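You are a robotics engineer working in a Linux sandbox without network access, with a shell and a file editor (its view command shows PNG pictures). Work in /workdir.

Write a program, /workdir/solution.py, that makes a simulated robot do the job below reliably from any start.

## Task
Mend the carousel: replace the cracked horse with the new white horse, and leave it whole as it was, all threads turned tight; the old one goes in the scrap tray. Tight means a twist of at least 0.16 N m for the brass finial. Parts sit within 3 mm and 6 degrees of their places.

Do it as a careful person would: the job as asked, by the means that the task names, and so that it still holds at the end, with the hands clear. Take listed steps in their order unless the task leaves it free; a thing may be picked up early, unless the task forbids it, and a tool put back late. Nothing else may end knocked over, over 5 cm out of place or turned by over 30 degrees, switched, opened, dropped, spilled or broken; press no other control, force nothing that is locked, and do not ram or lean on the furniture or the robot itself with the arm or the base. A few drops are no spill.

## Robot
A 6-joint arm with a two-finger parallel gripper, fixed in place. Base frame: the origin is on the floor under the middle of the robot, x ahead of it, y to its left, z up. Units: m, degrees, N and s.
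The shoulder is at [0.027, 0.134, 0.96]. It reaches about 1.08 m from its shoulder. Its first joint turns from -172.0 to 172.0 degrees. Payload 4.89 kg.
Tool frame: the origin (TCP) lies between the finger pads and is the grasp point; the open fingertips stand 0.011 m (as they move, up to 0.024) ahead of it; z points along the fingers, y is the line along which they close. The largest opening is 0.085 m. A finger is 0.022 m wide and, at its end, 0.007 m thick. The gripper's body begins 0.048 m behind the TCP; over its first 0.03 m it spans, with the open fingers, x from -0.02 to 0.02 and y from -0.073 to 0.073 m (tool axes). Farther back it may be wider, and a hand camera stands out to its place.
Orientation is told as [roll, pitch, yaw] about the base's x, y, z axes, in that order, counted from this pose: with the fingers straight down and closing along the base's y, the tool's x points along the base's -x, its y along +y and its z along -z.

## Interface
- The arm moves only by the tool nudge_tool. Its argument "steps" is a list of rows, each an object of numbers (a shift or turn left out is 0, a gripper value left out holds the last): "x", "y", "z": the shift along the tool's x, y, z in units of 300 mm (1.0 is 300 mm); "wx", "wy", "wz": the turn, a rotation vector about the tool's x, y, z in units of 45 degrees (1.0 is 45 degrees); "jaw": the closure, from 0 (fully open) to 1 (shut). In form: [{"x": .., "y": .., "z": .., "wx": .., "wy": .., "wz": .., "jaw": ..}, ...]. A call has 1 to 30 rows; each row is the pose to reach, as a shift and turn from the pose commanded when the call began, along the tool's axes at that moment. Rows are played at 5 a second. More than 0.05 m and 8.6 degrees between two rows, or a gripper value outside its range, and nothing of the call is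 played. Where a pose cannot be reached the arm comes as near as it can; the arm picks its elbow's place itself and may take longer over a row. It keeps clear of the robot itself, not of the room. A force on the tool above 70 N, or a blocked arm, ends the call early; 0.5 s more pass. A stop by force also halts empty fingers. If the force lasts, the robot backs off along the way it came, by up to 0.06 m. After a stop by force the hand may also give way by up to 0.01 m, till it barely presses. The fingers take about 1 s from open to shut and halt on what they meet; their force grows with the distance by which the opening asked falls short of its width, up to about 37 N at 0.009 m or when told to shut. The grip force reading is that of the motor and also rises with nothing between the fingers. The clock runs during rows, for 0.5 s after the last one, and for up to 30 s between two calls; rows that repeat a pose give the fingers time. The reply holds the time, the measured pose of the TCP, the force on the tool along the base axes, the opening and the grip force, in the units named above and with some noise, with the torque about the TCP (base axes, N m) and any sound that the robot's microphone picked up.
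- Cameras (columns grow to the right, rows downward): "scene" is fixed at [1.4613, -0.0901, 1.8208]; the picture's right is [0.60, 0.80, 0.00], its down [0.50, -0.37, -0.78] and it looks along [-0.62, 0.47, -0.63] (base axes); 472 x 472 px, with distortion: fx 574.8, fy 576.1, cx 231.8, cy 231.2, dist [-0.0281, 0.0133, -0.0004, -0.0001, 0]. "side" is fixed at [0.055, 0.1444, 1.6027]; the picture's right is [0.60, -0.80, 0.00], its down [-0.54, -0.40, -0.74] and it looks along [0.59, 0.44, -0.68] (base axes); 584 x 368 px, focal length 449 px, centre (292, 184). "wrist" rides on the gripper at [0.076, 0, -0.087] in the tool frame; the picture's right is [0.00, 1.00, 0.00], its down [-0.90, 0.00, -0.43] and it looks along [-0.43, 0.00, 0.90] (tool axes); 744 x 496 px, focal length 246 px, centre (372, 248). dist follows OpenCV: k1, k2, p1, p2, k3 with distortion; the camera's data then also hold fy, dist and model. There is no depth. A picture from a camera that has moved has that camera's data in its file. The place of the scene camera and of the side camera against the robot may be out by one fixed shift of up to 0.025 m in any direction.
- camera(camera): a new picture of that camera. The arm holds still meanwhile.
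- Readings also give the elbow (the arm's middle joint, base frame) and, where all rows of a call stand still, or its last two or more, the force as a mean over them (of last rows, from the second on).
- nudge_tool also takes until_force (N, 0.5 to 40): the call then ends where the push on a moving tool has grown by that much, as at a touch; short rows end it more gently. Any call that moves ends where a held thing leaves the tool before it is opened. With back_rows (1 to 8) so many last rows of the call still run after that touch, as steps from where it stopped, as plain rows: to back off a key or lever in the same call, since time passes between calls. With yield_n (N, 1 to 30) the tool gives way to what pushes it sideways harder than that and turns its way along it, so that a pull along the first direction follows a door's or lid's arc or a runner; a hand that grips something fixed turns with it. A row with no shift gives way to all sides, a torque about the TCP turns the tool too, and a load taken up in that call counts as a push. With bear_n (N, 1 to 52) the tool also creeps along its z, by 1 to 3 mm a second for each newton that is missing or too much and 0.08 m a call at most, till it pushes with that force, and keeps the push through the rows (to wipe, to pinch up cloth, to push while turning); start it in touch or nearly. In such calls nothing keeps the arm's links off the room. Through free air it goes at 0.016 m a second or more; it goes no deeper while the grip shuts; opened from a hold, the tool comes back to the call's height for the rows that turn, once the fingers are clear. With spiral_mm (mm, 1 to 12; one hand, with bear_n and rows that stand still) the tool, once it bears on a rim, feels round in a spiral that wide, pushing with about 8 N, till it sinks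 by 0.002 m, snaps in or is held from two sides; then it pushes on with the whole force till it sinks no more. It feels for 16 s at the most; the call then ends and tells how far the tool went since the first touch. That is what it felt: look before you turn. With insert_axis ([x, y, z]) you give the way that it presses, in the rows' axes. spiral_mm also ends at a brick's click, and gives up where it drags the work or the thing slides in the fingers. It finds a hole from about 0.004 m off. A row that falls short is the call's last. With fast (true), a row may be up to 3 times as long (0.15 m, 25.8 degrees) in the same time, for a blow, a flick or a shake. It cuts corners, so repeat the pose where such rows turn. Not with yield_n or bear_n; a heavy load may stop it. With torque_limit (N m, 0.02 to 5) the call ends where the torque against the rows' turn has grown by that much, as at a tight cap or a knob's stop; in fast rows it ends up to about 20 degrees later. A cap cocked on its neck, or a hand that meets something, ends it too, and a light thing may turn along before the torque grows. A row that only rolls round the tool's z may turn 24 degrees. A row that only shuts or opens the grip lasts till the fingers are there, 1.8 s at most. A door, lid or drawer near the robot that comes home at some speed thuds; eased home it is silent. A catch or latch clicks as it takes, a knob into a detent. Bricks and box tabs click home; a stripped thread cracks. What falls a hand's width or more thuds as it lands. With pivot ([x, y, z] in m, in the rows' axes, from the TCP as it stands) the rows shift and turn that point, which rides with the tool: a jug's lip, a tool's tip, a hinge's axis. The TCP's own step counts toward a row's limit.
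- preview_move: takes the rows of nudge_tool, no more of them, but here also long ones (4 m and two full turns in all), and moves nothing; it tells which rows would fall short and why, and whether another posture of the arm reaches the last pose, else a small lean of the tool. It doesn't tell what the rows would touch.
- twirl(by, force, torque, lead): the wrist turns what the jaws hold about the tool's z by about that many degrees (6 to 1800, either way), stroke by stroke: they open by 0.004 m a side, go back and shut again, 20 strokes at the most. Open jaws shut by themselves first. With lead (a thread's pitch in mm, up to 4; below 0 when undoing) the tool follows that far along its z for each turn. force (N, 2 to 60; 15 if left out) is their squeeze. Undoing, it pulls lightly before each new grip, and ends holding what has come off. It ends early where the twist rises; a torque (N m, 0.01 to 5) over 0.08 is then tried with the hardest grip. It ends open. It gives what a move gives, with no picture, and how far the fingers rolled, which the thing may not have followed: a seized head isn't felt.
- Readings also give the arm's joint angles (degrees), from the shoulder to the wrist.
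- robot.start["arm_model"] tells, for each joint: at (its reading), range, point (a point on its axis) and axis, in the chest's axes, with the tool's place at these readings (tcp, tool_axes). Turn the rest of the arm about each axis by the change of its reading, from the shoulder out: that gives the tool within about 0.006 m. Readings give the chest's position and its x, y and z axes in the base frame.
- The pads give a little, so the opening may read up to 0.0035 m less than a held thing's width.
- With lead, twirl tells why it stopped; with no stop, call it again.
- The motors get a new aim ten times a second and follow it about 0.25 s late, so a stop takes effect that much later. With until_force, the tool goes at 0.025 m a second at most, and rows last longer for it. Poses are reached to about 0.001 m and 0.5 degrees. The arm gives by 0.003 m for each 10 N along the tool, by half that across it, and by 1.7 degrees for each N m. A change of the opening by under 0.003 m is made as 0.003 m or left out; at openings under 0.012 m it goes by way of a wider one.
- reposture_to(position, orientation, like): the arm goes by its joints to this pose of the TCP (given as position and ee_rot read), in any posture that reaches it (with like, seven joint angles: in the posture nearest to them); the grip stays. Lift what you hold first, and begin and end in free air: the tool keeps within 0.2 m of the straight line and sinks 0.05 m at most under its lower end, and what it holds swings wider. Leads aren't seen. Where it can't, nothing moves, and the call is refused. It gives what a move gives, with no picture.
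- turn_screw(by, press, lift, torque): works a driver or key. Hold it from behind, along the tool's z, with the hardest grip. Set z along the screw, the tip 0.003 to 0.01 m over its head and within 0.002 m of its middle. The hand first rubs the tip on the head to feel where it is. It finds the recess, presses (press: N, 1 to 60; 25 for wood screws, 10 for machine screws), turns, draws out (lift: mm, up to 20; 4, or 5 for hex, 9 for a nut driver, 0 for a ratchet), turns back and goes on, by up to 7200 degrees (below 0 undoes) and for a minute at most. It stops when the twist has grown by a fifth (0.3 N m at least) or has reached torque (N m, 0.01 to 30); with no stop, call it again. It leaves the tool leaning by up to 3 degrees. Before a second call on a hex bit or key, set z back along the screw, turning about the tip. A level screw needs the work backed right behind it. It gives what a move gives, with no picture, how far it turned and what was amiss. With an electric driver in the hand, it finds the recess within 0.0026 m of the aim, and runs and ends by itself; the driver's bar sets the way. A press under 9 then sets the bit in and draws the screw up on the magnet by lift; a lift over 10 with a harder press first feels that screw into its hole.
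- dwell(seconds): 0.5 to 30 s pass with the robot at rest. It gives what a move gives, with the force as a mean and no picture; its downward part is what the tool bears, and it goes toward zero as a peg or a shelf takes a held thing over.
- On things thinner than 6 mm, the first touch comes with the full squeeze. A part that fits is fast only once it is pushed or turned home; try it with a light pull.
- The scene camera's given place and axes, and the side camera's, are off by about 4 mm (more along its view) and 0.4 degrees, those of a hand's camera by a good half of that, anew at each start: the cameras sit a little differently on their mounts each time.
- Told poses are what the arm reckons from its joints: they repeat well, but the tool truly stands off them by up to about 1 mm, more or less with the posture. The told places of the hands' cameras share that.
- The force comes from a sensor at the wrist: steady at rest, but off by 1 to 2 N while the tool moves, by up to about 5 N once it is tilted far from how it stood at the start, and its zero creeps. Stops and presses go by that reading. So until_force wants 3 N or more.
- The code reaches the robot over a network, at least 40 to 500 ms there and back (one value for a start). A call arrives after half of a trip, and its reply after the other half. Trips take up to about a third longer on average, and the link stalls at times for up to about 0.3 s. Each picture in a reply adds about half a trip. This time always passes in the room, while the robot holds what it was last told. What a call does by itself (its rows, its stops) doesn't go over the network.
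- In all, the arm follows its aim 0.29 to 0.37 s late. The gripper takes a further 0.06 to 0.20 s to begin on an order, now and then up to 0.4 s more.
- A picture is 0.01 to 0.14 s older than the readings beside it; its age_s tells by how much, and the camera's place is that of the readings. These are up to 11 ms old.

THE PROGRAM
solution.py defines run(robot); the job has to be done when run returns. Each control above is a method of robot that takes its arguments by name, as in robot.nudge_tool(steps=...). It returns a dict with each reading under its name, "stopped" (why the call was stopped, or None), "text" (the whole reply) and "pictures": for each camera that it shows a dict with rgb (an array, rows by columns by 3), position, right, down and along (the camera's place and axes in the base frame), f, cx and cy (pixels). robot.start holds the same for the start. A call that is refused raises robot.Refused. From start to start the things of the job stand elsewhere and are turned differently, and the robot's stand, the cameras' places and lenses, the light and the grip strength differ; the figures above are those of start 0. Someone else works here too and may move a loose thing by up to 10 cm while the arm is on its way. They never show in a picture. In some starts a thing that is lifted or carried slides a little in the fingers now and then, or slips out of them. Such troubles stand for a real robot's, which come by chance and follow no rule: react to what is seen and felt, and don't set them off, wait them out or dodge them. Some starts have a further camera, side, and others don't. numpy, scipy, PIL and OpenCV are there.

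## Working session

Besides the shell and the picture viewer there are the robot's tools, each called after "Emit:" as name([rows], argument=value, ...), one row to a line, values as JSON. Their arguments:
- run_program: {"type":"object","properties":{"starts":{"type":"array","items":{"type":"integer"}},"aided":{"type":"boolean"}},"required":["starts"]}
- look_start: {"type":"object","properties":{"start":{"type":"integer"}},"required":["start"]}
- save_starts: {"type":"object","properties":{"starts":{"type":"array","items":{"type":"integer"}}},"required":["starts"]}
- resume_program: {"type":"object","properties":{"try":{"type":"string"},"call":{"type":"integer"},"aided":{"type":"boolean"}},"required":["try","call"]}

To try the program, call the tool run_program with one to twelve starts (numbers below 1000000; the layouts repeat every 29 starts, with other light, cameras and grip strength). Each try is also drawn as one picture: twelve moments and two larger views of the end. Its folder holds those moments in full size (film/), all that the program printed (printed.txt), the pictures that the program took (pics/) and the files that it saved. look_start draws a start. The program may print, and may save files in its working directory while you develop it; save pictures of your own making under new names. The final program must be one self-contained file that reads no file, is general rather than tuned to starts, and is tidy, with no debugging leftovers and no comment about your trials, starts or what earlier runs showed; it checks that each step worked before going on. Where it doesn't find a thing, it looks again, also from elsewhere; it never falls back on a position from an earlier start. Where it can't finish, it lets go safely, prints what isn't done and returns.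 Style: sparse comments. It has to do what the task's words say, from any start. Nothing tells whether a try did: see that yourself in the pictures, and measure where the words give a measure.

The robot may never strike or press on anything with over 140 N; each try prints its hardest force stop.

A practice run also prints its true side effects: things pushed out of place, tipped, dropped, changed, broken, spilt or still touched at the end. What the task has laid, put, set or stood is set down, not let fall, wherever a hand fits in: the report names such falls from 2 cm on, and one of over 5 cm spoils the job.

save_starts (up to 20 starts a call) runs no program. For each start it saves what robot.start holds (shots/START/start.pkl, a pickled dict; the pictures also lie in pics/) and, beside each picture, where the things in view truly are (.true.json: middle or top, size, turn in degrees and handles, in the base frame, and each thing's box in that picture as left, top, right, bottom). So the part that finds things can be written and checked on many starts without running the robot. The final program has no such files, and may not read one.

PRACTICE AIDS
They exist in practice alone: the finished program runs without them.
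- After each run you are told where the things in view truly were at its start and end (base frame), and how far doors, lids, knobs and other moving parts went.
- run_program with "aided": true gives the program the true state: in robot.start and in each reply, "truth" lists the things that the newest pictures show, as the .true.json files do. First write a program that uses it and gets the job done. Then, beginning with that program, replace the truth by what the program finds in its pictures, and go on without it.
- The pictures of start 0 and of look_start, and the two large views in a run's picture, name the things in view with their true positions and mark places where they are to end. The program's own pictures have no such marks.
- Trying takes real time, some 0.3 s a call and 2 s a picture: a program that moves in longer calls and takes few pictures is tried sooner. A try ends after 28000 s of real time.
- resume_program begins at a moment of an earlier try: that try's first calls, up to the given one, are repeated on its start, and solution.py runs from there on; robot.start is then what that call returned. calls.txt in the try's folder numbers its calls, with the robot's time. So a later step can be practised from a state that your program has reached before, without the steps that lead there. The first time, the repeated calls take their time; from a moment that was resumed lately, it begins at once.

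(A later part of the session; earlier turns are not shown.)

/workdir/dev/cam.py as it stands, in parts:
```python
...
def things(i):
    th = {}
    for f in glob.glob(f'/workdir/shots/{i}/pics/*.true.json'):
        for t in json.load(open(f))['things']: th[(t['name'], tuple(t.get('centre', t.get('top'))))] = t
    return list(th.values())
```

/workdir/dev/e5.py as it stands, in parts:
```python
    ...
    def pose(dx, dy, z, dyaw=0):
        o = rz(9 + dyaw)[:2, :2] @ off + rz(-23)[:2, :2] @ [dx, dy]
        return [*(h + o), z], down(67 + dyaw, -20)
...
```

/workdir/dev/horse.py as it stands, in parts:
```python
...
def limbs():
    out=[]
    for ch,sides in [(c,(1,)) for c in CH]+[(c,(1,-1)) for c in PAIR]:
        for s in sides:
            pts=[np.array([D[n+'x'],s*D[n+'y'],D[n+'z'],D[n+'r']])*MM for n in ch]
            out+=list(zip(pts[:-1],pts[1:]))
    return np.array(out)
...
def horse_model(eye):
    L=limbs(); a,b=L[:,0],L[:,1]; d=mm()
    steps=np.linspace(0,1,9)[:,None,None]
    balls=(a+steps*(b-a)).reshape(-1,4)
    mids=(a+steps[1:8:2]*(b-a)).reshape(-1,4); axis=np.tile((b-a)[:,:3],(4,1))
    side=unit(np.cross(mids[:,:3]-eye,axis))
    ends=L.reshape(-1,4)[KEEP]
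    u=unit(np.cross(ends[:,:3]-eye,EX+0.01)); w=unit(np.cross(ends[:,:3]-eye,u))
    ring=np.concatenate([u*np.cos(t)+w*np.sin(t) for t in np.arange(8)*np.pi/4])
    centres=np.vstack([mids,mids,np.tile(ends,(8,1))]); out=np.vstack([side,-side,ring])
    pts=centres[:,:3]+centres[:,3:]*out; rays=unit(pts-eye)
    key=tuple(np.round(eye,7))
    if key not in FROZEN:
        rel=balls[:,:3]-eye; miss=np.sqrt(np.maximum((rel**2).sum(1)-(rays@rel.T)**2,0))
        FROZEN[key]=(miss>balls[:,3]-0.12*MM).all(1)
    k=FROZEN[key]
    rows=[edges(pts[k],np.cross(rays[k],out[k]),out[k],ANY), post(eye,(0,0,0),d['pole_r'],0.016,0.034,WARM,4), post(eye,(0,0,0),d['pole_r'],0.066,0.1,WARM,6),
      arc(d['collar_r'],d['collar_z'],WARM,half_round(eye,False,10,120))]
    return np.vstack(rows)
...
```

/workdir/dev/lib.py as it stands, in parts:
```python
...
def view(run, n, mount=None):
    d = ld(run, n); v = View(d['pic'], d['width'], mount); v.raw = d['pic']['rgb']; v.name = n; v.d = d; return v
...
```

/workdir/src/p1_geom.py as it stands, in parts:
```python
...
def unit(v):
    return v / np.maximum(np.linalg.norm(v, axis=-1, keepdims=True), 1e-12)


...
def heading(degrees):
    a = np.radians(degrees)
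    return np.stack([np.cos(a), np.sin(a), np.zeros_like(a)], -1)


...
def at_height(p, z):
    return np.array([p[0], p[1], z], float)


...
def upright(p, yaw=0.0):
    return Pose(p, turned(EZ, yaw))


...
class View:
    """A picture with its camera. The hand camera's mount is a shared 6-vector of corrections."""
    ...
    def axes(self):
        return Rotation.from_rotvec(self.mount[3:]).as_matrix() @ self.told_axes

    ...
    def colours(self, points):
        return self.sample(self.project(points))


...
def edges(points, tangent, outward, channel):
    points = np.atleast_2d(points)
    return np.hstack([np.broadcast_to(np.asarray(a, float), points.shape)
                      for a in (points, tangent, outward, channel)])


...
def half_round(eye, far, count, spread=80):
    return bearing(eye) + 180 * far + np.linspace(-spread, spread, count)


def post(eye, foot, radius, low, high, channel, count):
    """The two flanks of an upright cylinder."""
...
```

View /workdir/dev/m1.png

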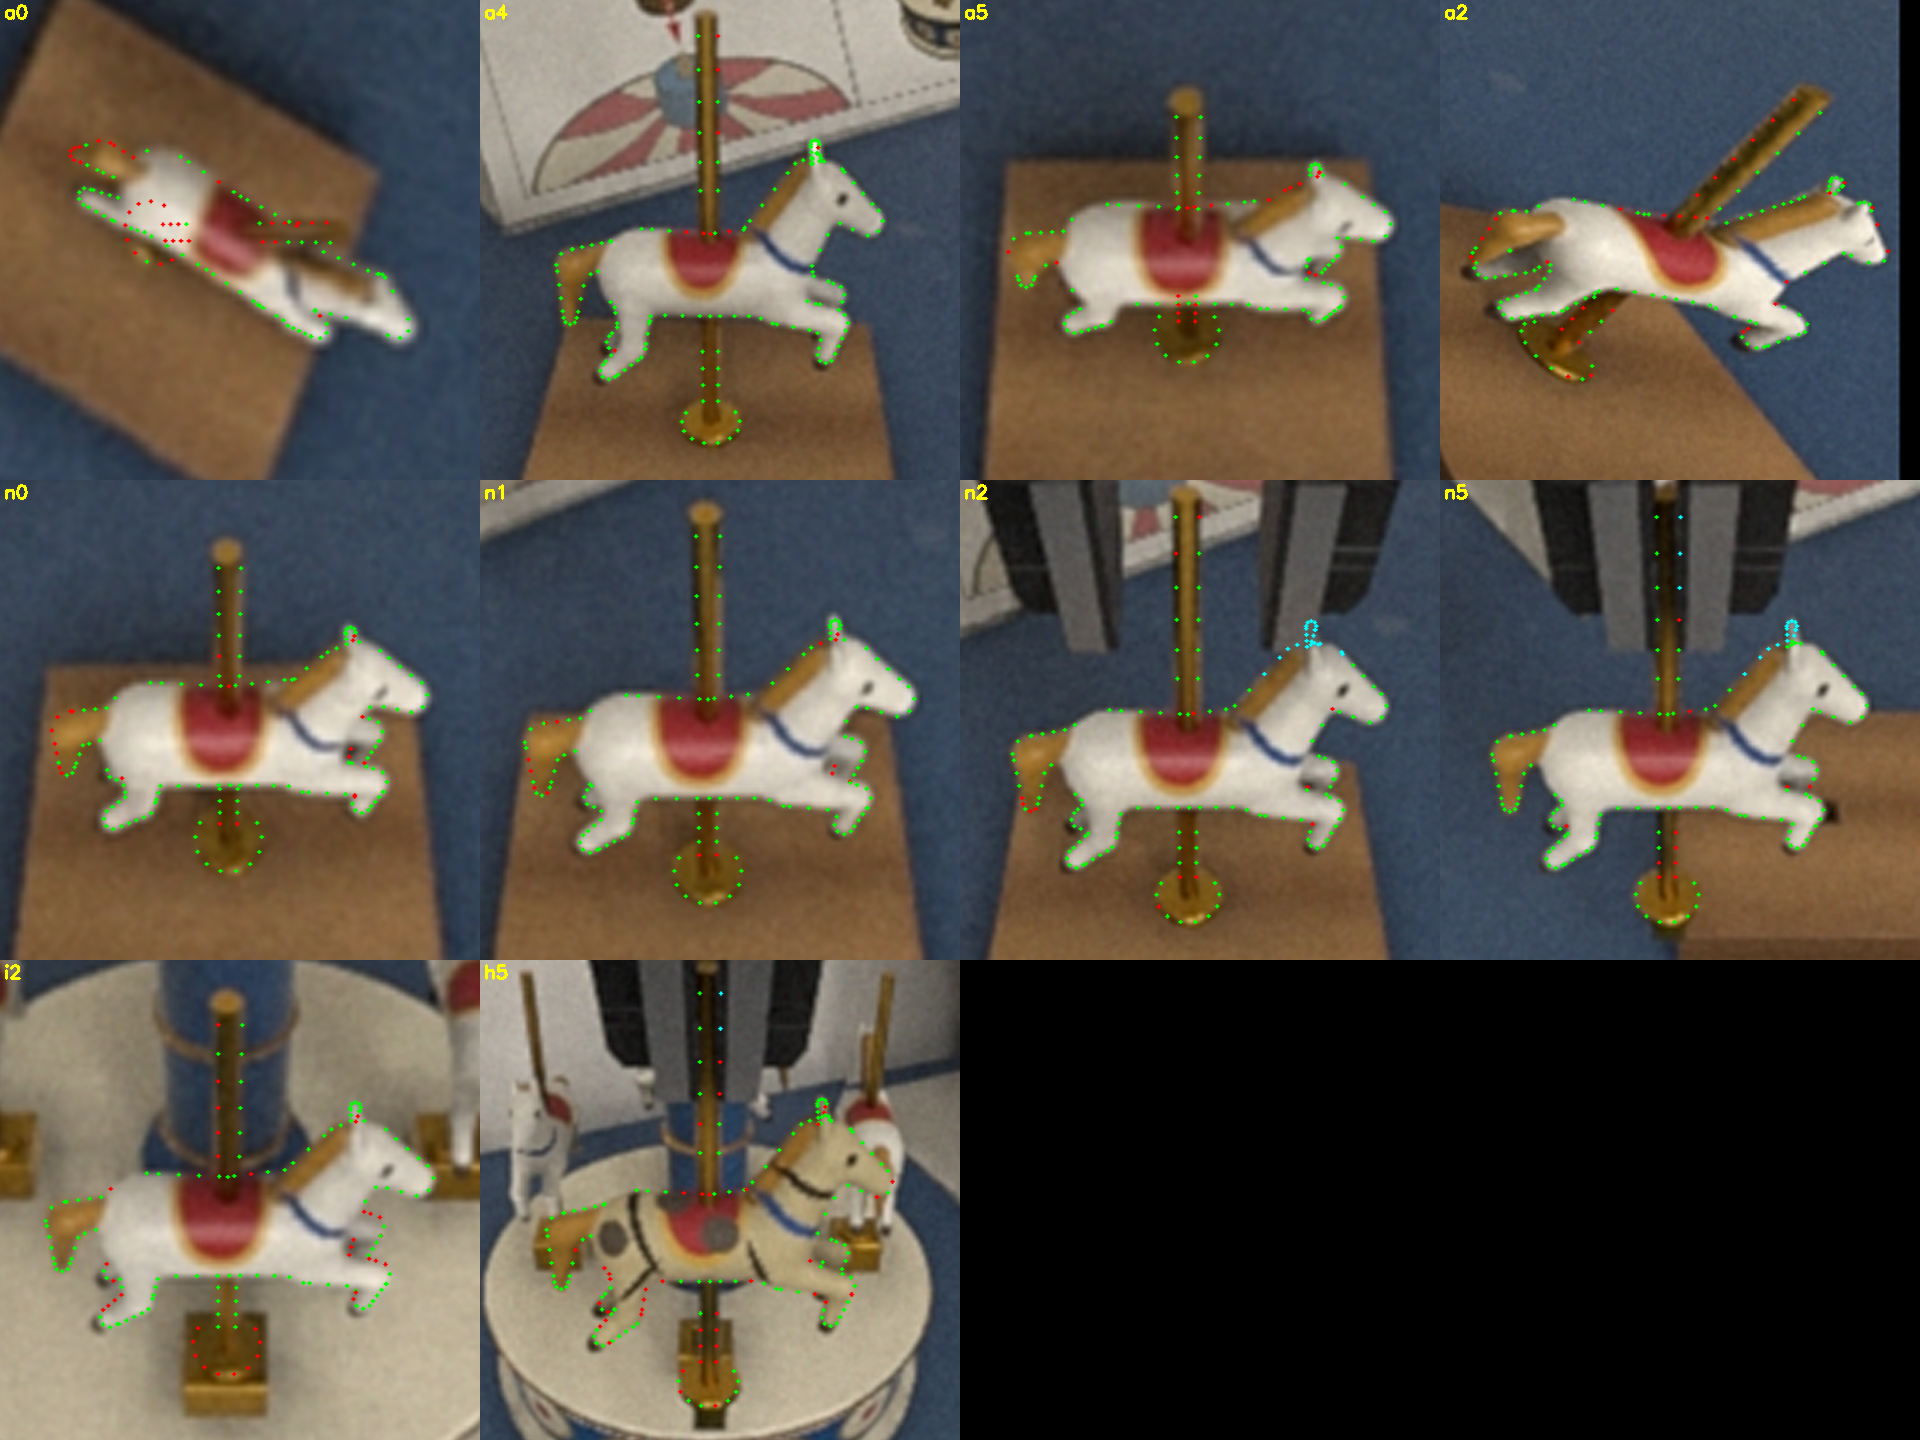

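```bash
cd /workdir; python3 - <<'E'
from dev.horse import *
for ch in CH+PAIR: print([tuple(round(D[n+a],1) for a in 'xyzr') for n in ch])
print(D['collar_r'],D['collar_z'])
E
cat > src/p2_parts.py <<'E'


# ---------------------------------------------------------------- the parts (own frames, z up)

TABLE = 0.800
CANOPY_SEAT, CANOPY_RADIUS, CANOPY_BORE, HUB_TOP, HUB_WIDTH = 0.134, 0.075, 0.010, 0.055, 0.0293
ROD_TOP, PITCH, THREAD, FINIAL_LEAD_IN = 0.198, 0.001, 0.0061, 0.0031
FINIAL_WIDTH, FINIAL_HEIGHT = 0.025, 0.030
RING, DECK, PEG, POLE_TOP, POLE_WIDTH = 0.050, 0.041, 0.011, 0.101, 0.004
BLOCK_HALF, BLOCK_TOP, BLOCK_SEAT = 0.0374, 0.016, 0.005
TRAY_HALF, TRAY_TOP, TRAY_FLOOR = 0.085, 0.035, 0.004


def roof_height(radius):
    return np.interp(radius, MM * np.array([22, 30, 40, 55, 70]), MM * np.array([33.8, 28.6, 23.9, 18.0, 13.7]))


def canopy_model(eye):
    r = np.linspace(0.022, 0.068, 8)[:, None]
    z = roof_height(r)
    slope = np.gradient(z[:, 0], r[:, 0])[:, None]
    rows = [arc(0.0147, 0.0388, BLUE, half_round(eye, False, 12)),
            arc(0.0147, 0.0534, BLUE, half_round(eye, True, 12))]
    for k in range(12):
        out, cream = heading(30.0 * k), heading(30.0 * k + (90 if k % 2 else -90))
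        rows.append(edges(r * out + z * EZ - 0.45 * MM * cream, out + slope * EZ, cream, RED))
        hem = 30.0 * k + np.array([6, 12, 18, 24])
        rows.append(arc(0.0727, 0.0128, (0, -0.3, 1), hem) if k % 2 else arc(0.0732, 0.0128, RED, hem))
    return np.vstack(rows)


def base_model(eye):
    rows = [arc(0.0753, 0.0389, PALE, np.arange(0, 360, 7.5)),
            arc(0.0188, 0.1442, BLUE, half_round(eye, True, 12, 90)),
            post(eye, (0, 0, 0), 0.0025, 0.146, 0.196, WARM, 8)]
    for foot in RING * heading(90.0 * np.arange(4)):
        rows.append(box(eye, foot, 0.0074, 0.0406, 0.0511, WARM, 4))
        rows.append(post(eye, foot, 0.0016, 0.110, 0.140, WARM, 4))
    rows = np.vstack(rows)
    sight = rows[:, :2] - eye[:2]
    share = -(sight @ eye[:2]) / (sight ** 2).sum(1)
    nearest = eye + share[:, None] * (rows[:, :3] - eye)
    behind_column = (share < 0.98) & (np.hypot(*nearest[:, :2].T) < 0.013) & (nearest[:, 2] < 0.146)
    return rows[~behind_column]


def block_model(eye):
    return box(eye, np.zeros(3), BLOCK_HALF, 0.0, BLOCK_TOP, WARM, 12)


def tray_model(eye):
    return box(eye, np.zeros(3), TRAY_HALF, 0.004, TRAY_TOP, WARM, 12)


def outline(eye, limbs, channel):
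    """The silhouette of tapered limbs, each given by two balls (x, y, z, radius)."""
    a, b = limbs[:, 0], limbs[:, 1]
    steps = np.linspace(0, 1, 9)[:, None, None]
    balls = (a + steps * (b - a)).reshape(-1, 4)
    middles = (a + steps[1::2] * (b - a)).reshape(-1, 4)
    flank = unit(np.cross(middles[:, :3] - eye, np.tile((b - a)[:, :3], (4, 1))))
    ends = np.unique(limbs.reshape(-1, 4), axis=0)
    u = unit(np.cross(ends[:, :3] - eye, EX + 0.01))
    v = unit(np.cross(ends[:, :3] - eye, u))
    out = np.vstack([flank, -flank] + [u * np.cos(t) + v * np.sin(t) for t in np.arange(8) * np.pi / 4])
    centres = np.vstack([middles, middles] + [ends] * 8)
    points = centres[:, :3] + centres[:, 3:] * out
    rays, sight = unit(points - eye), balls[:, :3] - eye
    passes = np.sqrt(np.maximum((sight ** 2).sum(1) - (rays @ sight.T) ** 2, 0))
    outer = (passes > balls[:, 3] - 0.12 * MM).all(1)
    return edges(points[outer], np.cross(rays[outer], out[outer]), out[outer], channel)


def limbs_of(chains):
    return MM * np.array([pair for chain in chains for pair in zip(chain, chain[1:])])


HORSE_LIMBS = limbs_of([
@@SINGLE@@
] + [[(x, side * y, z, r) for x, y, z, r in chain] for side in (1, -1) for chain in (
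@@PAIRS@@
)])
HORSE_COAT = MM * np.array([(x, 0, z) for x, z in (
    (-17, 51), (-14, 53), (-14, 48), (-11, 51), (7, 49), (10, 50), (13, 49), (18, 63), (20, 67), (25, 66))])
HORSE_SADDLE = MM * np.array([(-3, 0, 54), (-1, 0, 53), (-4, 0, 56)])
HORSE_TAIL = MM * np.array([(-24, 0, 53), (-26, 0, 50)])


def horse_model(eye):
    return np.vstack([outline(eye, HORSE_LIMBS, ANY),
                      post(eye, (0, 0, 0), 0.0016, 0.016, 0.034, WARM, 4),
                      post(eye, (0, 0, 0), 0.0016, 0.066, 0.100, WARM, 6),
                      arc(@@CR@@, @@CZ@@, WARM, half_round(eye, False, 10, 120))])


FINIAL_LIMBS = limbs_of([[(0, 0, 20, 5.5), (0, 0, 29.3, 0.7)]])


def finial_model(eye):
    radius, shoulder = FINIAL_WIDTH / 2, 0.013
    spike = outline(eye, FINIAL_LIMBS, WARM)
    sight = spike[:, :3] - eye
    behind = spike[:, :3] + sight * ((shoulder - spike[:, 2]) / sight[:, 2])[:, None]
    rim = arc(radius, shoulder, WARM, half_round(eye, True, 14))
    return np.vstack([arc(radius, 0.0, WARM, half_round(eye, False, 14)), rim,
                      post(eye, (0, 0, 0), radius, 0.0, shoulder, WARM, 3),
                      spike[np.hypot(*behind[:, :2].T) > radius]])


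def socket_pose(base, index):
    """Where a horse stands when it is in that socket: it faces anticlockwise."""
    return base @ upright(RING * heading(90.0 * index) + DECK * EZ, 90.0 * index + 90)


# ---------------------------------------------------------------- rough search on level maps

def contrast(rgb, a, b):
    return (rgb[..., a] - rgb[..., b]) / (rgb[..., a] + rgb[..., b] + 12)


def ramp(value, low, high):
    return np.clip((value - low) / (high - low), 0, 1)


class Chart:
    """A square patch of the room, seen from above."""

    def __init__(self, centre, span, cell):
        self.cell = cell
        steps = np.arange(-span, span + cell / 2, cell)
        self.xy = np.stack(np.meshgrid(centre[0] + steps, centre[1] + steps), -1)

    def look(self, view, z):
        points = np.dstack([self.xy, np.full(self.xy.shape[:2], z)])
        rgb, seen = view.colours(points)
        return rgb, seen & ((points - view.eye) @ view.axes[2] > 0.02)

    def distance(self, point):
        return np.linalg.norm(self.xy - np.asarray(point)[:2], axis=-1)

    def offsets(self, radius):
        n = int(radius / self.cell) + 1
        return np.meshgrid(*[np.arange(-n, n + 1) * self.cell] * 2)

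    def mean(self, values, kernel):
        kernel = np.asarray(kernel, np.float32)
        return cv2.filter2D(values.astype(np.float32), -1, kernel / np.abs(kernel).sum(),
                            borderType=cv2.BORDER_CONSTANT)

    def peaks(self, score, apart, least, count=3):
        score, found = score.copy(), []
        while len(found) < count and score.max() > least:
            found.append(np.unravel_index(np.argmax(score), score.shape))
            score[self.distance(self.xy[found[-1]]) < apart] = -np.inf
        return found


def stripe_map(chart, view, z):
    """Response to a six-fold red and cream roof; its phase gives the roof's turn."""
    dx, dy = chart.offsets(0.07)
    wave = np.exp(6j * np.arctan2(dy, dx))
    total = 0
    for radius in (0.032, 0.047, 0.062):
        rgb, seen = chart.look(view, z + roof_height(radius))
        red = ramp(contrast(rgb, 0, 1), 0.12, 0.36) * seen
        ring = np.abs(np.hypot(dx, dy) - radius) < 0.007
        total = total + chart.mean(red, ring * wave.real) + 1j * chart.mean(red, ring * wave.imag)
    return total / 3


def table_tint(rgb, seen):
    """How blue the sideboard is in this light."""
    blue = contrast(rgb, 2, 0)[seen]
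    return float(np.median(blue[blue > 0.12])) if (blue > 0.12).sum() > 50 else 0.3


def bare_table(rgb, tint):
    return ramp(contrast(rgb, 2, 0), 0.35 * tint, 0.65 * tint)


def square_guesses(chart, view, z, half, stuff, tint):
    """Poses on the table of squares made of that stuff, with bare table round them."""
    rgb, seen = chart.look(view, z)
    inside, around = stuff(rgb) * seen, np.where(seen, bare_table(rgb, tint), 0.4)
    dx, dy = chart.offsets(1.5 * half + 0.025)
    yaws, scores = np.arange(-45, 45, 7.5), []
    for c, s, _ in heading(yaws):
        size = np.maximum(abs(c * dx + s * dy), abs(c * dy - s * dx))
        scores.append(chart.mean(inside, size < half) *
                      (0.25 + 0.75 * chart.mean(around, (size > half) & (size < half + 0.02))))
    scores = np.array(scores)
    return [upright(at_height(chart.xy[cell], TABLE), yaws[scores[:, cell[0], cell[1]].argmax()])
            for cell in chart.peaks(scores.max(0), half, 0.2)]


def wood(rgb):
    return ramp(contrast(rgb, 0, 2), 0.12, 0.22) * ramp(contrast(rgb, 0, 1), 0.34, 0.28)


def brass(rgb):
    return ramp(contrast(rgb, 1, 2), 0.12, 0.3)


def grey(rgb):
    tone = contrast(rgb, 2, 0)
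    return ramp(tone, 0.17, 0.1) * ramp(tone, -0.25, -0.17) * ramp(rgb[..., 1], 135, 105)


def horse_likeness(view, pose):
    """How well coat, saddle and tail show where a horse in that pose would have them."""
    coat, saddle, tail = (view.colours(pose(p))[0] for p in (HORSE_COAT, HORSE_SADDLE, HORSE_TAIL))
    pale = ramp(np.abs(contrast(coat, 0, 2)), 0.36, 0.26) * ramp(coat[..., 1], 60, 100)
    return pale.mean(-1) * (1 + ramp(contrast(saddle, 0, 1), 0.1, 0.3).mean(-1)
                            + ramp(contrast(tail, 0, 2), 0.15, 0.35).mean(-1)) / 3
E
python3 - <<'E'
from dev.horse import *
def f(ch): return '    [' + ', '.join('(' + ', '.join('%g' % round(D[n+a],1) for a in 'xyzr') + ')' for n in ch) + '],'
s=open('src/p2_parts.py').read()
E
mv src/p2_parts.py dev/p2.tmp; python3 - <<'E'
from dev.horse import *
def f(ch): return '    [' + ', '.join('(' + ', '.join('%g' % round(D[n+a],1) for a in 'xyzr') + ')' for n in ch) + '],'
s=open('dev/p2.tmp').read().replace('@@SINGLE@@','\n'.join(map(f,CH))).replace('@@PAIRS@@','\n'.join(map(f,PAIR))).replace('@@CR@@','%.4f'%(D['collar_r']*MM)).replace('@@CZ@@','%.4f'%(D['collar_z']*MM))
open('src/p2_parts.py','w').write(s)
E
cat > dev/t4.py <<'E'
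from dev.lib import *
from dev.cam import things
import time
for i in range(29):
    s=pickle.load(open(f'shots/{i}/start.pkl','rb')); t=time.time()
    c=[x for x in things(i) if x['name']=='carousel base'][0]['centre']
    ch=Chart((0,0),1.0,0.006); out=[]
    for use in (('scene','wrist','side'),('scene','wrist')):
        maps=[np.abs(stripe_map(ch,View(s['pictures'][k]),TABLE+CANOPY_SEAT)).astype(np.float32) for k in use]
        tot=sum(cv2.dilate(m,np.ones((9,9)))+0.3*m for m in maps)
        pk=ch.peaks(tot,0.1,0.05)
        out.append([(round(gap(ch.xy[p],c)*1000),round(float(tot[p]),2)) for p in pk[:2]])
    print(i,out,[round(float(m[ch.distance(c)<0.04].max()),2) for m in maps],round(time.time()-t,1))
E
python3 -m dev.t4 2>&1 | tail -30
```

```text
[(-13.0, 0.0, 50.9, 8.2), (0.1, 0.0, 50.5, 7.8), (11.0, 0.0, 51.6, 8.4)]
[(13.5, 0.0, 54.8, 5.7), (19.4, 0.0, 67.9, 4.6)]
[(20.3, 0.0, 69.9, 4.6), (28.8, 0.0, 63.2, 2.6)]
[(-18.7, 0.0, 55.0, 2.2), (-26.1, 0.0, 52.2, 3.0), (-27.7, 0.0, 39.5, 1.3)]
[(7.9, 0.0, 59.6, 2.0), (16.5, 0.0, 73.0, 2.0)]
[(-14.3, 4.6, 45.8, 3.5), (-14.9, 4.5, 35.7, 2.4), (-20.0, 4.5, 29.9, 1.7)]
[(12.0, 4.5, 46.7, 3.1), (24.3, 4.6, 43.3, 2.2), (22.8, 4.3, 35.1, 1.6)]
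[(18.3, 1.5, 73.3, 0.1), (18.5, 2.6, 77.0, 0.8)]
6.200396447307724 12.05457965783044
0 [[(7, 1.32), (97, 0.46)], [(1, 0.82), (103, 0.32)]] [0.32, 0.37] 0.3
1 [[(13, 1.18), (91, 0.44)], [(6, 0.63), (96, 0.3)]] [0.18, 0.34] 0.3
2 [[(3, 1.15), (103, 0.32)], [(30, 0.82), (79, 0.29)]] [0.37, 0.32] 0.3
3 [[(3, 1.44), (107, 0.43)], [(3, 0.93), (109, 0.28)]] [0.34, 0.4] 0.3
4 [[(3, 1.28), (106, 0.44)], [(7, 0.81), (99, 0.3)]] [0.26, 0.38] 0.3
5 [[(7, 1.24), (99, 0.43)], [(7, 0.75), (99, 0.29)]] [0.33, 0.26] 0.3
6 [[(6, 1.16), (103, 0.5)], [(5, 0.64), (104, 0.34)]] [0.2, 0.29] 0.3
7 [[(10, 1.2), (94, 0.45)], [(6, 0.68), (105, 0.3)]] [0.17, 0.37] 0.3
8 [[(10, 0.96), (96, 0.42)], [(10, 0.59), (96, 0.31)]] [0.23, 0.27] 0.3
9 [[(4, 1.16), (100, 0.43)], [(4, 0.72), (100, 0.3)]] [0.36, 0.21] 0.3
10 [[(5, 1.17), (102, 0.43)], [(6, 0.67), (100, 0.3)]] [0.14, 0.38] 0.3
11 [[(17, 0.88), (89, 0.34)], [(35, 0.41), (86, 0.29)]] [0.16, 0.15] 0.3
12 [[(12, 1.24), (478, 0.41)], [(16, 0.87), (115, 0.25)]] [0.43, 0.28] 0.3
13 [[(17, 1.32), (109, 0.48)], [(17, 0.94), (110, 0.34)]] [0.43, 0.3] 0.3
14 [[(8, 1.2), (110, 0.46)], [(2, 0.72), (101, 0.29)]] [0.17, 0.39] 0.3
15 [[(2, 1.09), (102, 0.36)], [(2, 0.74), (104, 0.3)]] [0.21, 0.39] 0.3
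16 [[(9, 0.68), (101, 0.36)], [(63, 0.27), (71, 0.24)]] [0.13, 0.03] 0.3
17 [[(20, 0.94), (85, 0.36)], [(27, 0.46), (90, 0.26)]] [0.15, 0.2] 0.3
18 [[(32, 1.03), (72, 0.43)], [(27, 0.69), (91, 0.29)]] [0.32, 0.25] 0.3
19 [[(9, 1.19), (110, 0.42)], [(12, 0.77), (107, 0.27)]] [0.4, 0.21] 0.3
20 [[(6, 1.25), (98, 0.36)], [(3, 0.73), (527, 0.27)]] [0.44, 0.13] 0.3
21 [[(6, 0.91), (104, 0.35)], [(24, 0.56), (92, 0.26)]] [0.33, 0.12] 0.3
22 [[(18, 1.22), (91, 0.43)], [(21, 0.81), (85, 0.29)]] [0.4, 0.31] 0.3
23 [[(13, 1.24), (90, 0.43)], [(7, 0.81), (106, 0.27)]] [0.31, 0.37] 0.3
24 [[(12, 1.18), (91, 0.32)], [(16, 0.71), (105, 0.21)]] [0.41, 0.15] 0.3
25 [[(3, 1.21), (105, 0.42)], [(3, 0.84), (105, 0.28)]] [0.35, 0.3] 0.3
26 [[(14, 0.75), (89, 0.33)], [(42, 0.28), (90, 0.2)]] [0.19, 0.02] 0.3
27 [[(10, 0.91), (98, 0.36)], [(12, 0.5), (98, 0.24)]] [0.14, 0.22] 0.3
28 [[(2, 1.47), (104, 0.43)], [(2, 1.08), (104, 0.31)]] [0.44, 0.4] 0.3Traceback (most recent call last):
  File "<stdin>", line 1, in <module>
  File "/workdir/dev/horse.py", line 1, in <module>
    from dev.models import *
  File "/workdir/dev/models.py", line 1, in <module>
    from dev.lib import *
  File "/workdir/dev/lib.py", line 3, in <module>
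    exec(compile(_src, 'solution', 'exec'))
         ~~~~~~~^^^^^^^^^^^^^^^^^^^^^^^^^^
  File "solution", line 348
    @@SINGLE@@
    ^
SyntaxError: invalid syntax
```

```bash
cd /workdir; ls; ls src dev runs; cat src/p0_head.py src/p1_geom.py
```

```text
dev
pics
runs
shots
solution.py
src
start0
dev:
D.json
base.py
cam.py
e1.py
e2.py
e3.py
e4.py
e5.py
e6.py
horse.py
lib.py
m1.png
m2.png
m3.png
models.py
mont.py
mount0.npy
p2.tmp
rect.py
show.py
summ.py
t1.py
t2.py
t3.py
t4.py

runs:
003_start0
004_start0
005_start0
006_start0
007_start0
008_start0
009_start0

src:
p0_head.py
p1_geom.py
p2_parts.py
"""Mend the carousel: swap the cracked horse for the new one and close it up again.

Every part is located by fitting a small 3D edge model to pictures of the hand camera.
Each step is checked by sight or touch and repeated if it did not work.
"""
import cv2
import numpy as np
from scipy.spatial.transform import Rotation

MM = 0.001
EX, EY, EZ = np.eye(3)


# ---------------------------------------------------------------- geometry

def unit(v):
    return v / np.maximum(np.linalg.norm(v, axis=-1, keepdims=True), 1e-12)


def wrap(angle, period=360.0):
    return (angle + period / 2) % period - period / 2


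def turned(axis, degrees):
    return Rotation.from_rotvec(np.radians(degrees) * np.asarray(axis, float)).as_matrix()


def heading(degrees):
    a = np.radians(degrees)
    return np.stack([np.cos(a), np.sin(a), np.zeros_like(a)], -1)


def bearing(v):
    return float(np.degrees(np.arctan2(v[1], v[0])))


def gap(a, b):
    """Distance as seen from above."""
    return float(np.hypot(a[0] - b[0], a[1] - b[1]))


def at_height(p, z):
    return np.array([p[0], p[1], z], float)


class Pose:
    def __init__(self, p, R=None):
        self.p = np.array(p, float)
        self.R = np.eye(3) if R is None else R

    def __call__(self, points):
        return self.p + np.asarray(points) @ self.R.T

    def __matmul__(self, other):
        return Pose(self(other.p), self.R @ other.R)

    def inv(self):
        return Pose(-self.R.T @ self.p, self.R.T)

    @property
    def yaw(self):
        return bearing(self.R[:, 0])

    @property
    def lean(self):
        return float(np.degrees(np.arccos(np.clip(self.R[2, 2], -1, 1))))


def upright(p, yaw=0.0):
    return Pose(p, turned(EZ, yaw))


# ---------------------------------------------------------------- pictures

class View:
    """A picture with its camera. The hand camera's mount is a shared 6-vector of corrections."""

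    def __init__(self, picture, opening=None, mount=None):
        self.rgb = cv2.GaussianBlur(np.asarray(picture['rgb'], np.float32), (0, 0), 0.6)
        self.told_eye = np.array(picture['position'], float)
        self.told_axes = np.array([picture[k] for k in ('right', 'down', 'along')], float)
        self.f = np.array([picture['f'], picture.get('fy') or picture['f']], float)
        self.centre = np.array([picture['cx'], picture['cy']], float) - 0.5
        self.dist = picture.get('dist')
        self.mount = np.zeros(6) if mount is None else mount
        self.clear = np.ones(self.rgb.shape[:2], np.uint8)
        if opening is not None:
            self.hide_gripper(opening)

    @property
    def eye(self):
        return self.told_eye + self.mount[:3] @ self.told_axes

    @property
    def axes(self):
        return Rotation.from_rotvec(self.mount[3:]).as_matrix() @ self.told_axes

    def hide_gripper(self, opening):
        tool = Pose(-CAMERA_AXES @ CAMERA_AT, CAMERA_AXES)
        tip, half = fingertips(opening), opening / 2
        height, width = self.clear.shape
        for side in (-1, 1):
            corners = tool([(-0.011, side * half, -0.02), (-0.011, side * half, tip),
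                            (0.011, side * half, tip), (0.011, side * (half + 0.009), tip),
                            (0.011, side * (half + 0.03), -0.02)])
            corners = corners - self.mount[:3]
            uv = self.centre + self.f * corners[:, :2] / corners[:, 2:]
            outline = np.vstack([uv, [uv[-1, 0] + side * 0.3 * width, height], [uv[0, 0], height]])
            outline[2:5, 1] -= 3
            cv2.fillPoly(self.clear, [np.round(outline).astype(np.int32)], 0)
        self.clear[int(0.81 * height):] = 0

    def project(self, points):
        local = (np.asarray(points) - self.eye) @ self.axes.T
        xy = local[..., :2] / np.maximum(local[..., 2:], 1e-4)
        if self.dist is not None:
            rr = np.minimum((xy ** 2).sum(-1, keepdims=True), 1.0)
            xy = xy * (1 + rr * (self.dist[0] + rr * self.dist[1]))
        return self.centre + self.f * xy

    def ray(self, uv):
        xy = (np.asarray(uv, float) - self.centre) / self.f
        return unit(np.append(xy, 1.0) @ self.axes)

    def on_level(self, uv, z):
        ray = self.ray(uv)
        return self.eye + ray * (z - self.eye[2]) / ray[2]

    def sample(self, uv):
        """Colours at these pixels, and whether each is in plain sight."""
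        shape = uv.shape[:-1]
        flat = np.clip(uv.reshape(-1, 2), -9, 9999).astype(np.float32)
        count = len(flat)
        grid = np.resize(flat, (count // 1024 + 1, 1024, 2))
        rgb = cv2.remap(self.rgb, grid, None, cv2.INTER_LINEAR, borderMode=cv2.BORDER_REPLICATE)
        seen = cv2.remap(self.clear, grid, None, cv2.INTER_NEAREST)
        return (rgb.reshape(-1, 3)[:count].reshape(*shape, 3),
                seen.reshape(-1)[:count].reshape(shape) > 0)

    def colours(self, points):
        return self.sample(self.project(points))


CAMERA_AT = np.array([0.076, 0.0, -0.087])
CAMERA_AXES = unit(np.array([[0, 1, 0], [-0.9026, 0, -0.4305], [-0.4305, 0, 0.9026]]))


def fingertips(opening):
    """How far the fingertips stand ahead of the TCP."""
    return float(np.sqrt(0.057 ** 2 - (opening / 2 - 0.0053) ** 2) - 0.0325)


# ---------------------------------------------------------------- edge models
# A model maps the eye (in the part's frame) to rows of: point, tangent, outward direction and
# the colour channel that falls on the way out (zero: any change of colour).

RED, WARM, BLUE = (1, -1, 0), (1, 0, -1), (-1, 0, 1)
PALE, DARK, ANY = (0.33, 0.33, 0.33), (-0.33, -0.33, -0.33), (0, 0, 0)


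def edges(points, tangent, outward, channel):
    points = np.atleast_2d(points)
    return np.hstack([np.broadcast_to(np.asarray(a, float), points.shape)
                      for a in (points, tangent, outward, channel)])


def line(a, b, outward, channel, count):
    a, b = np.asarray(a, float), np.asarray(b, float)
    steps = (np.arange(count)[:, None] + 0.5) / count
    return edges(a + steps * (b - a), unit(b - a), outward, channel)


def arc(radius, z, channel, angles, outward=None):
    out = heading(angles)
    return edges(radius * out + z * EZ, heading(angles + 90), out if outward is None else outward, channel)


def half_round(eye, far, count, spread=80):
    return bearing(eye) + 180 * far + np.linspace(-spread, spread, count)


def post(eye, foot, radius, low, high, channel, count):
    """The two flanks of an upright cylinder."""
    foot = np.asarray(foot, float)
    towards = unit(at_height(eye - foot, 0))
    inset = min(radius / max(gap(eye, foot), 1e-6), 1.0)
    rows = []
    for side in (-1, 1):
        out = side * np.cross(EZ, towards) * np.sqrt(1 - inset ** 2) + towards * inset
        rows.append(line(foot + radius * out + low * EZ, foot + radius * out + high * EZ, out, channel, count))
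    return np.vstack(rows)


def box(eye, centre, half, low, high, channel, count, yaw=0.0):
    """The outline of a square prism seen from above."""
    rows = []
    normals = heading(yaw + 90.0 * np.arange(4))
    facing = normals @ (eye - centre) > half
    for k, out in enumerate(normals):
        side = np.cross(EZ, out)
        middle = centre + half * out + (low if facing[k] else high) * EZ
        rows.append(line(middle - 0.85 * half * side, middle + 0.85 * half * side,
                         -EZ + out if facing[k] else out, channel, count))
        if facing[k] != facing[(k + 1) % 4]:
            corner = centre + half * (out + side)
            rows.append(line(corner + low * EZ, corner + high * EZ, out + side, channel, 2))
    return np.vstack(rows)


def find_edges(view, rows, pose, reach):
    """Searches across each model edge; gives the points, the pixels found, normals and flags."""
    points = pose(rows[:, :3])
    uv = view.project(points)
    along = unit(view.project(points + 1e-4 * rows[:, 3:6] @ pose.R.T) - uv)
    normal = along[:, ::-1] * (1, -1)
    outward = view.project(points + 1e-4 * rows[:, 6:9] @ pose.R.T) - uv
    normal *= np.where((normal * outward).sum(1) < 0, -1.0, 1.0)[:, None]
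    offsets = np.arange(-reach - 1, reach + 1.01, 0.5)
    grid = uv[:, None, None] + offsets[:, None, None] * normal[:, None, None] \
        + np.array([-1.0, 0.0, 1.0])[:, None] * along[:, None, None]
    rgb, seen = view.sample(grid)
    profile = rgb.mean(2)
    fall = profile[:, :-2] - profile[:, 2:]
    channel = rows[:, 9:]
    fall = np.where(channel.any(1)[:, None], np.einsum('nkc,nc->nk', fall, channel),
                    np.linalg.norm(fall, axis=2) * 0.6)
    inner, offsets = fall[:, 1:-1], offsets[2:-2]
    peak = (inner >= fall[:, :-2]) & (inner > fall[:, 2:]) & (inner > 3.5)
    best = np.argmax(peak * np.sqrt(np.abs(inner)) * np.exp(-0.7 * (offsets / reach) ** 2), 1)
    n = np.arange(len(rows))
    before, top, after = fall[n, best], fall[n, best + 1], fall[n, best + 2]
    shift = offsets[best] + 0.25 * (before - after) / np.minimum(before - 2 * top + after, -1e-6)
    visible = seen[:, seen.shape[1] // 2, 1]
    return points, uv + np.where(peak[n, best], shift, 0)[:, None] * normal, normal, \
        peak[n, best] & visible, visible


def fit(model, views, guess, slack, reaches=(6, 4, 3, 2, 2), mount_slack=None):
    """Fits a part's pose to the pictures. slack: prior spread in x, y, z (m), lean and yaw (deg).

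    With mount_slack the camera mount is refined too. The pose gets .support, the share of
    the model's visible edges that were found in the worst picture.
    """
    sigma = np.r_[slack[:3], np.radians([slack[3], slack[3], slack[4]]),
                  np.zeros(6) if mount_slack is None else mount_slack]
    pose, mount = Pose(guess.p, guess.R), views[0].mount
    for reach in reaches:
        found = [(view, rows := model(pose.inv()(view.eye)), *find_edges(view, rows, pose, reach)[1:])
                 for view in views]
        for scale in (reach / 2, reach / 4, reach / 4):
            drift = np.r_[pose.p - guess.p, Rotation.from_matrix(pose.R @ guess.R.T).as_rotvec(), mount]
            H, g, support = np.eye(12), -drift / np.maximum(sigma, 1e-9) * (sigma > 0), []
            for view, rows, target, normal, ok, visible in found:
                points = pose(rows[ok, :3])
                local = (points - view.eye) @ view.axes.T
                miss = ((target[ok] - view.project(points)) * normal[ok]).sum(1)
                pull = normal[ok] * view.f / local[:, 2:]
                pull = np.c_[pull, -(pull * local[:, :2]).sum(1) / local[:, 2]]
                world = pull @ view.axes
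                J = np.c_[world, np.cross(points - pose.p, world), -pull, np.cross(local, pull)] * sigma
                weight = 1 / (1 + (miss / scale) ** 2) ** 2
                H += (J.T * weight) @ J
                g += (J.T * weight) @ miss
                support.append((np.abs(miss) < 0.9).sum() / max(visible.sum(), 0.3 * len(rows)))
            step = np.linalg.solve(H, g) * sigma
            pose = Pose(pose.p + step[:3], Rotation.from_rotvec(step[3:6]).as_matrix() @ pose.R)
            mount += step[6:]
    pose.support = min(support)
    return pose
```

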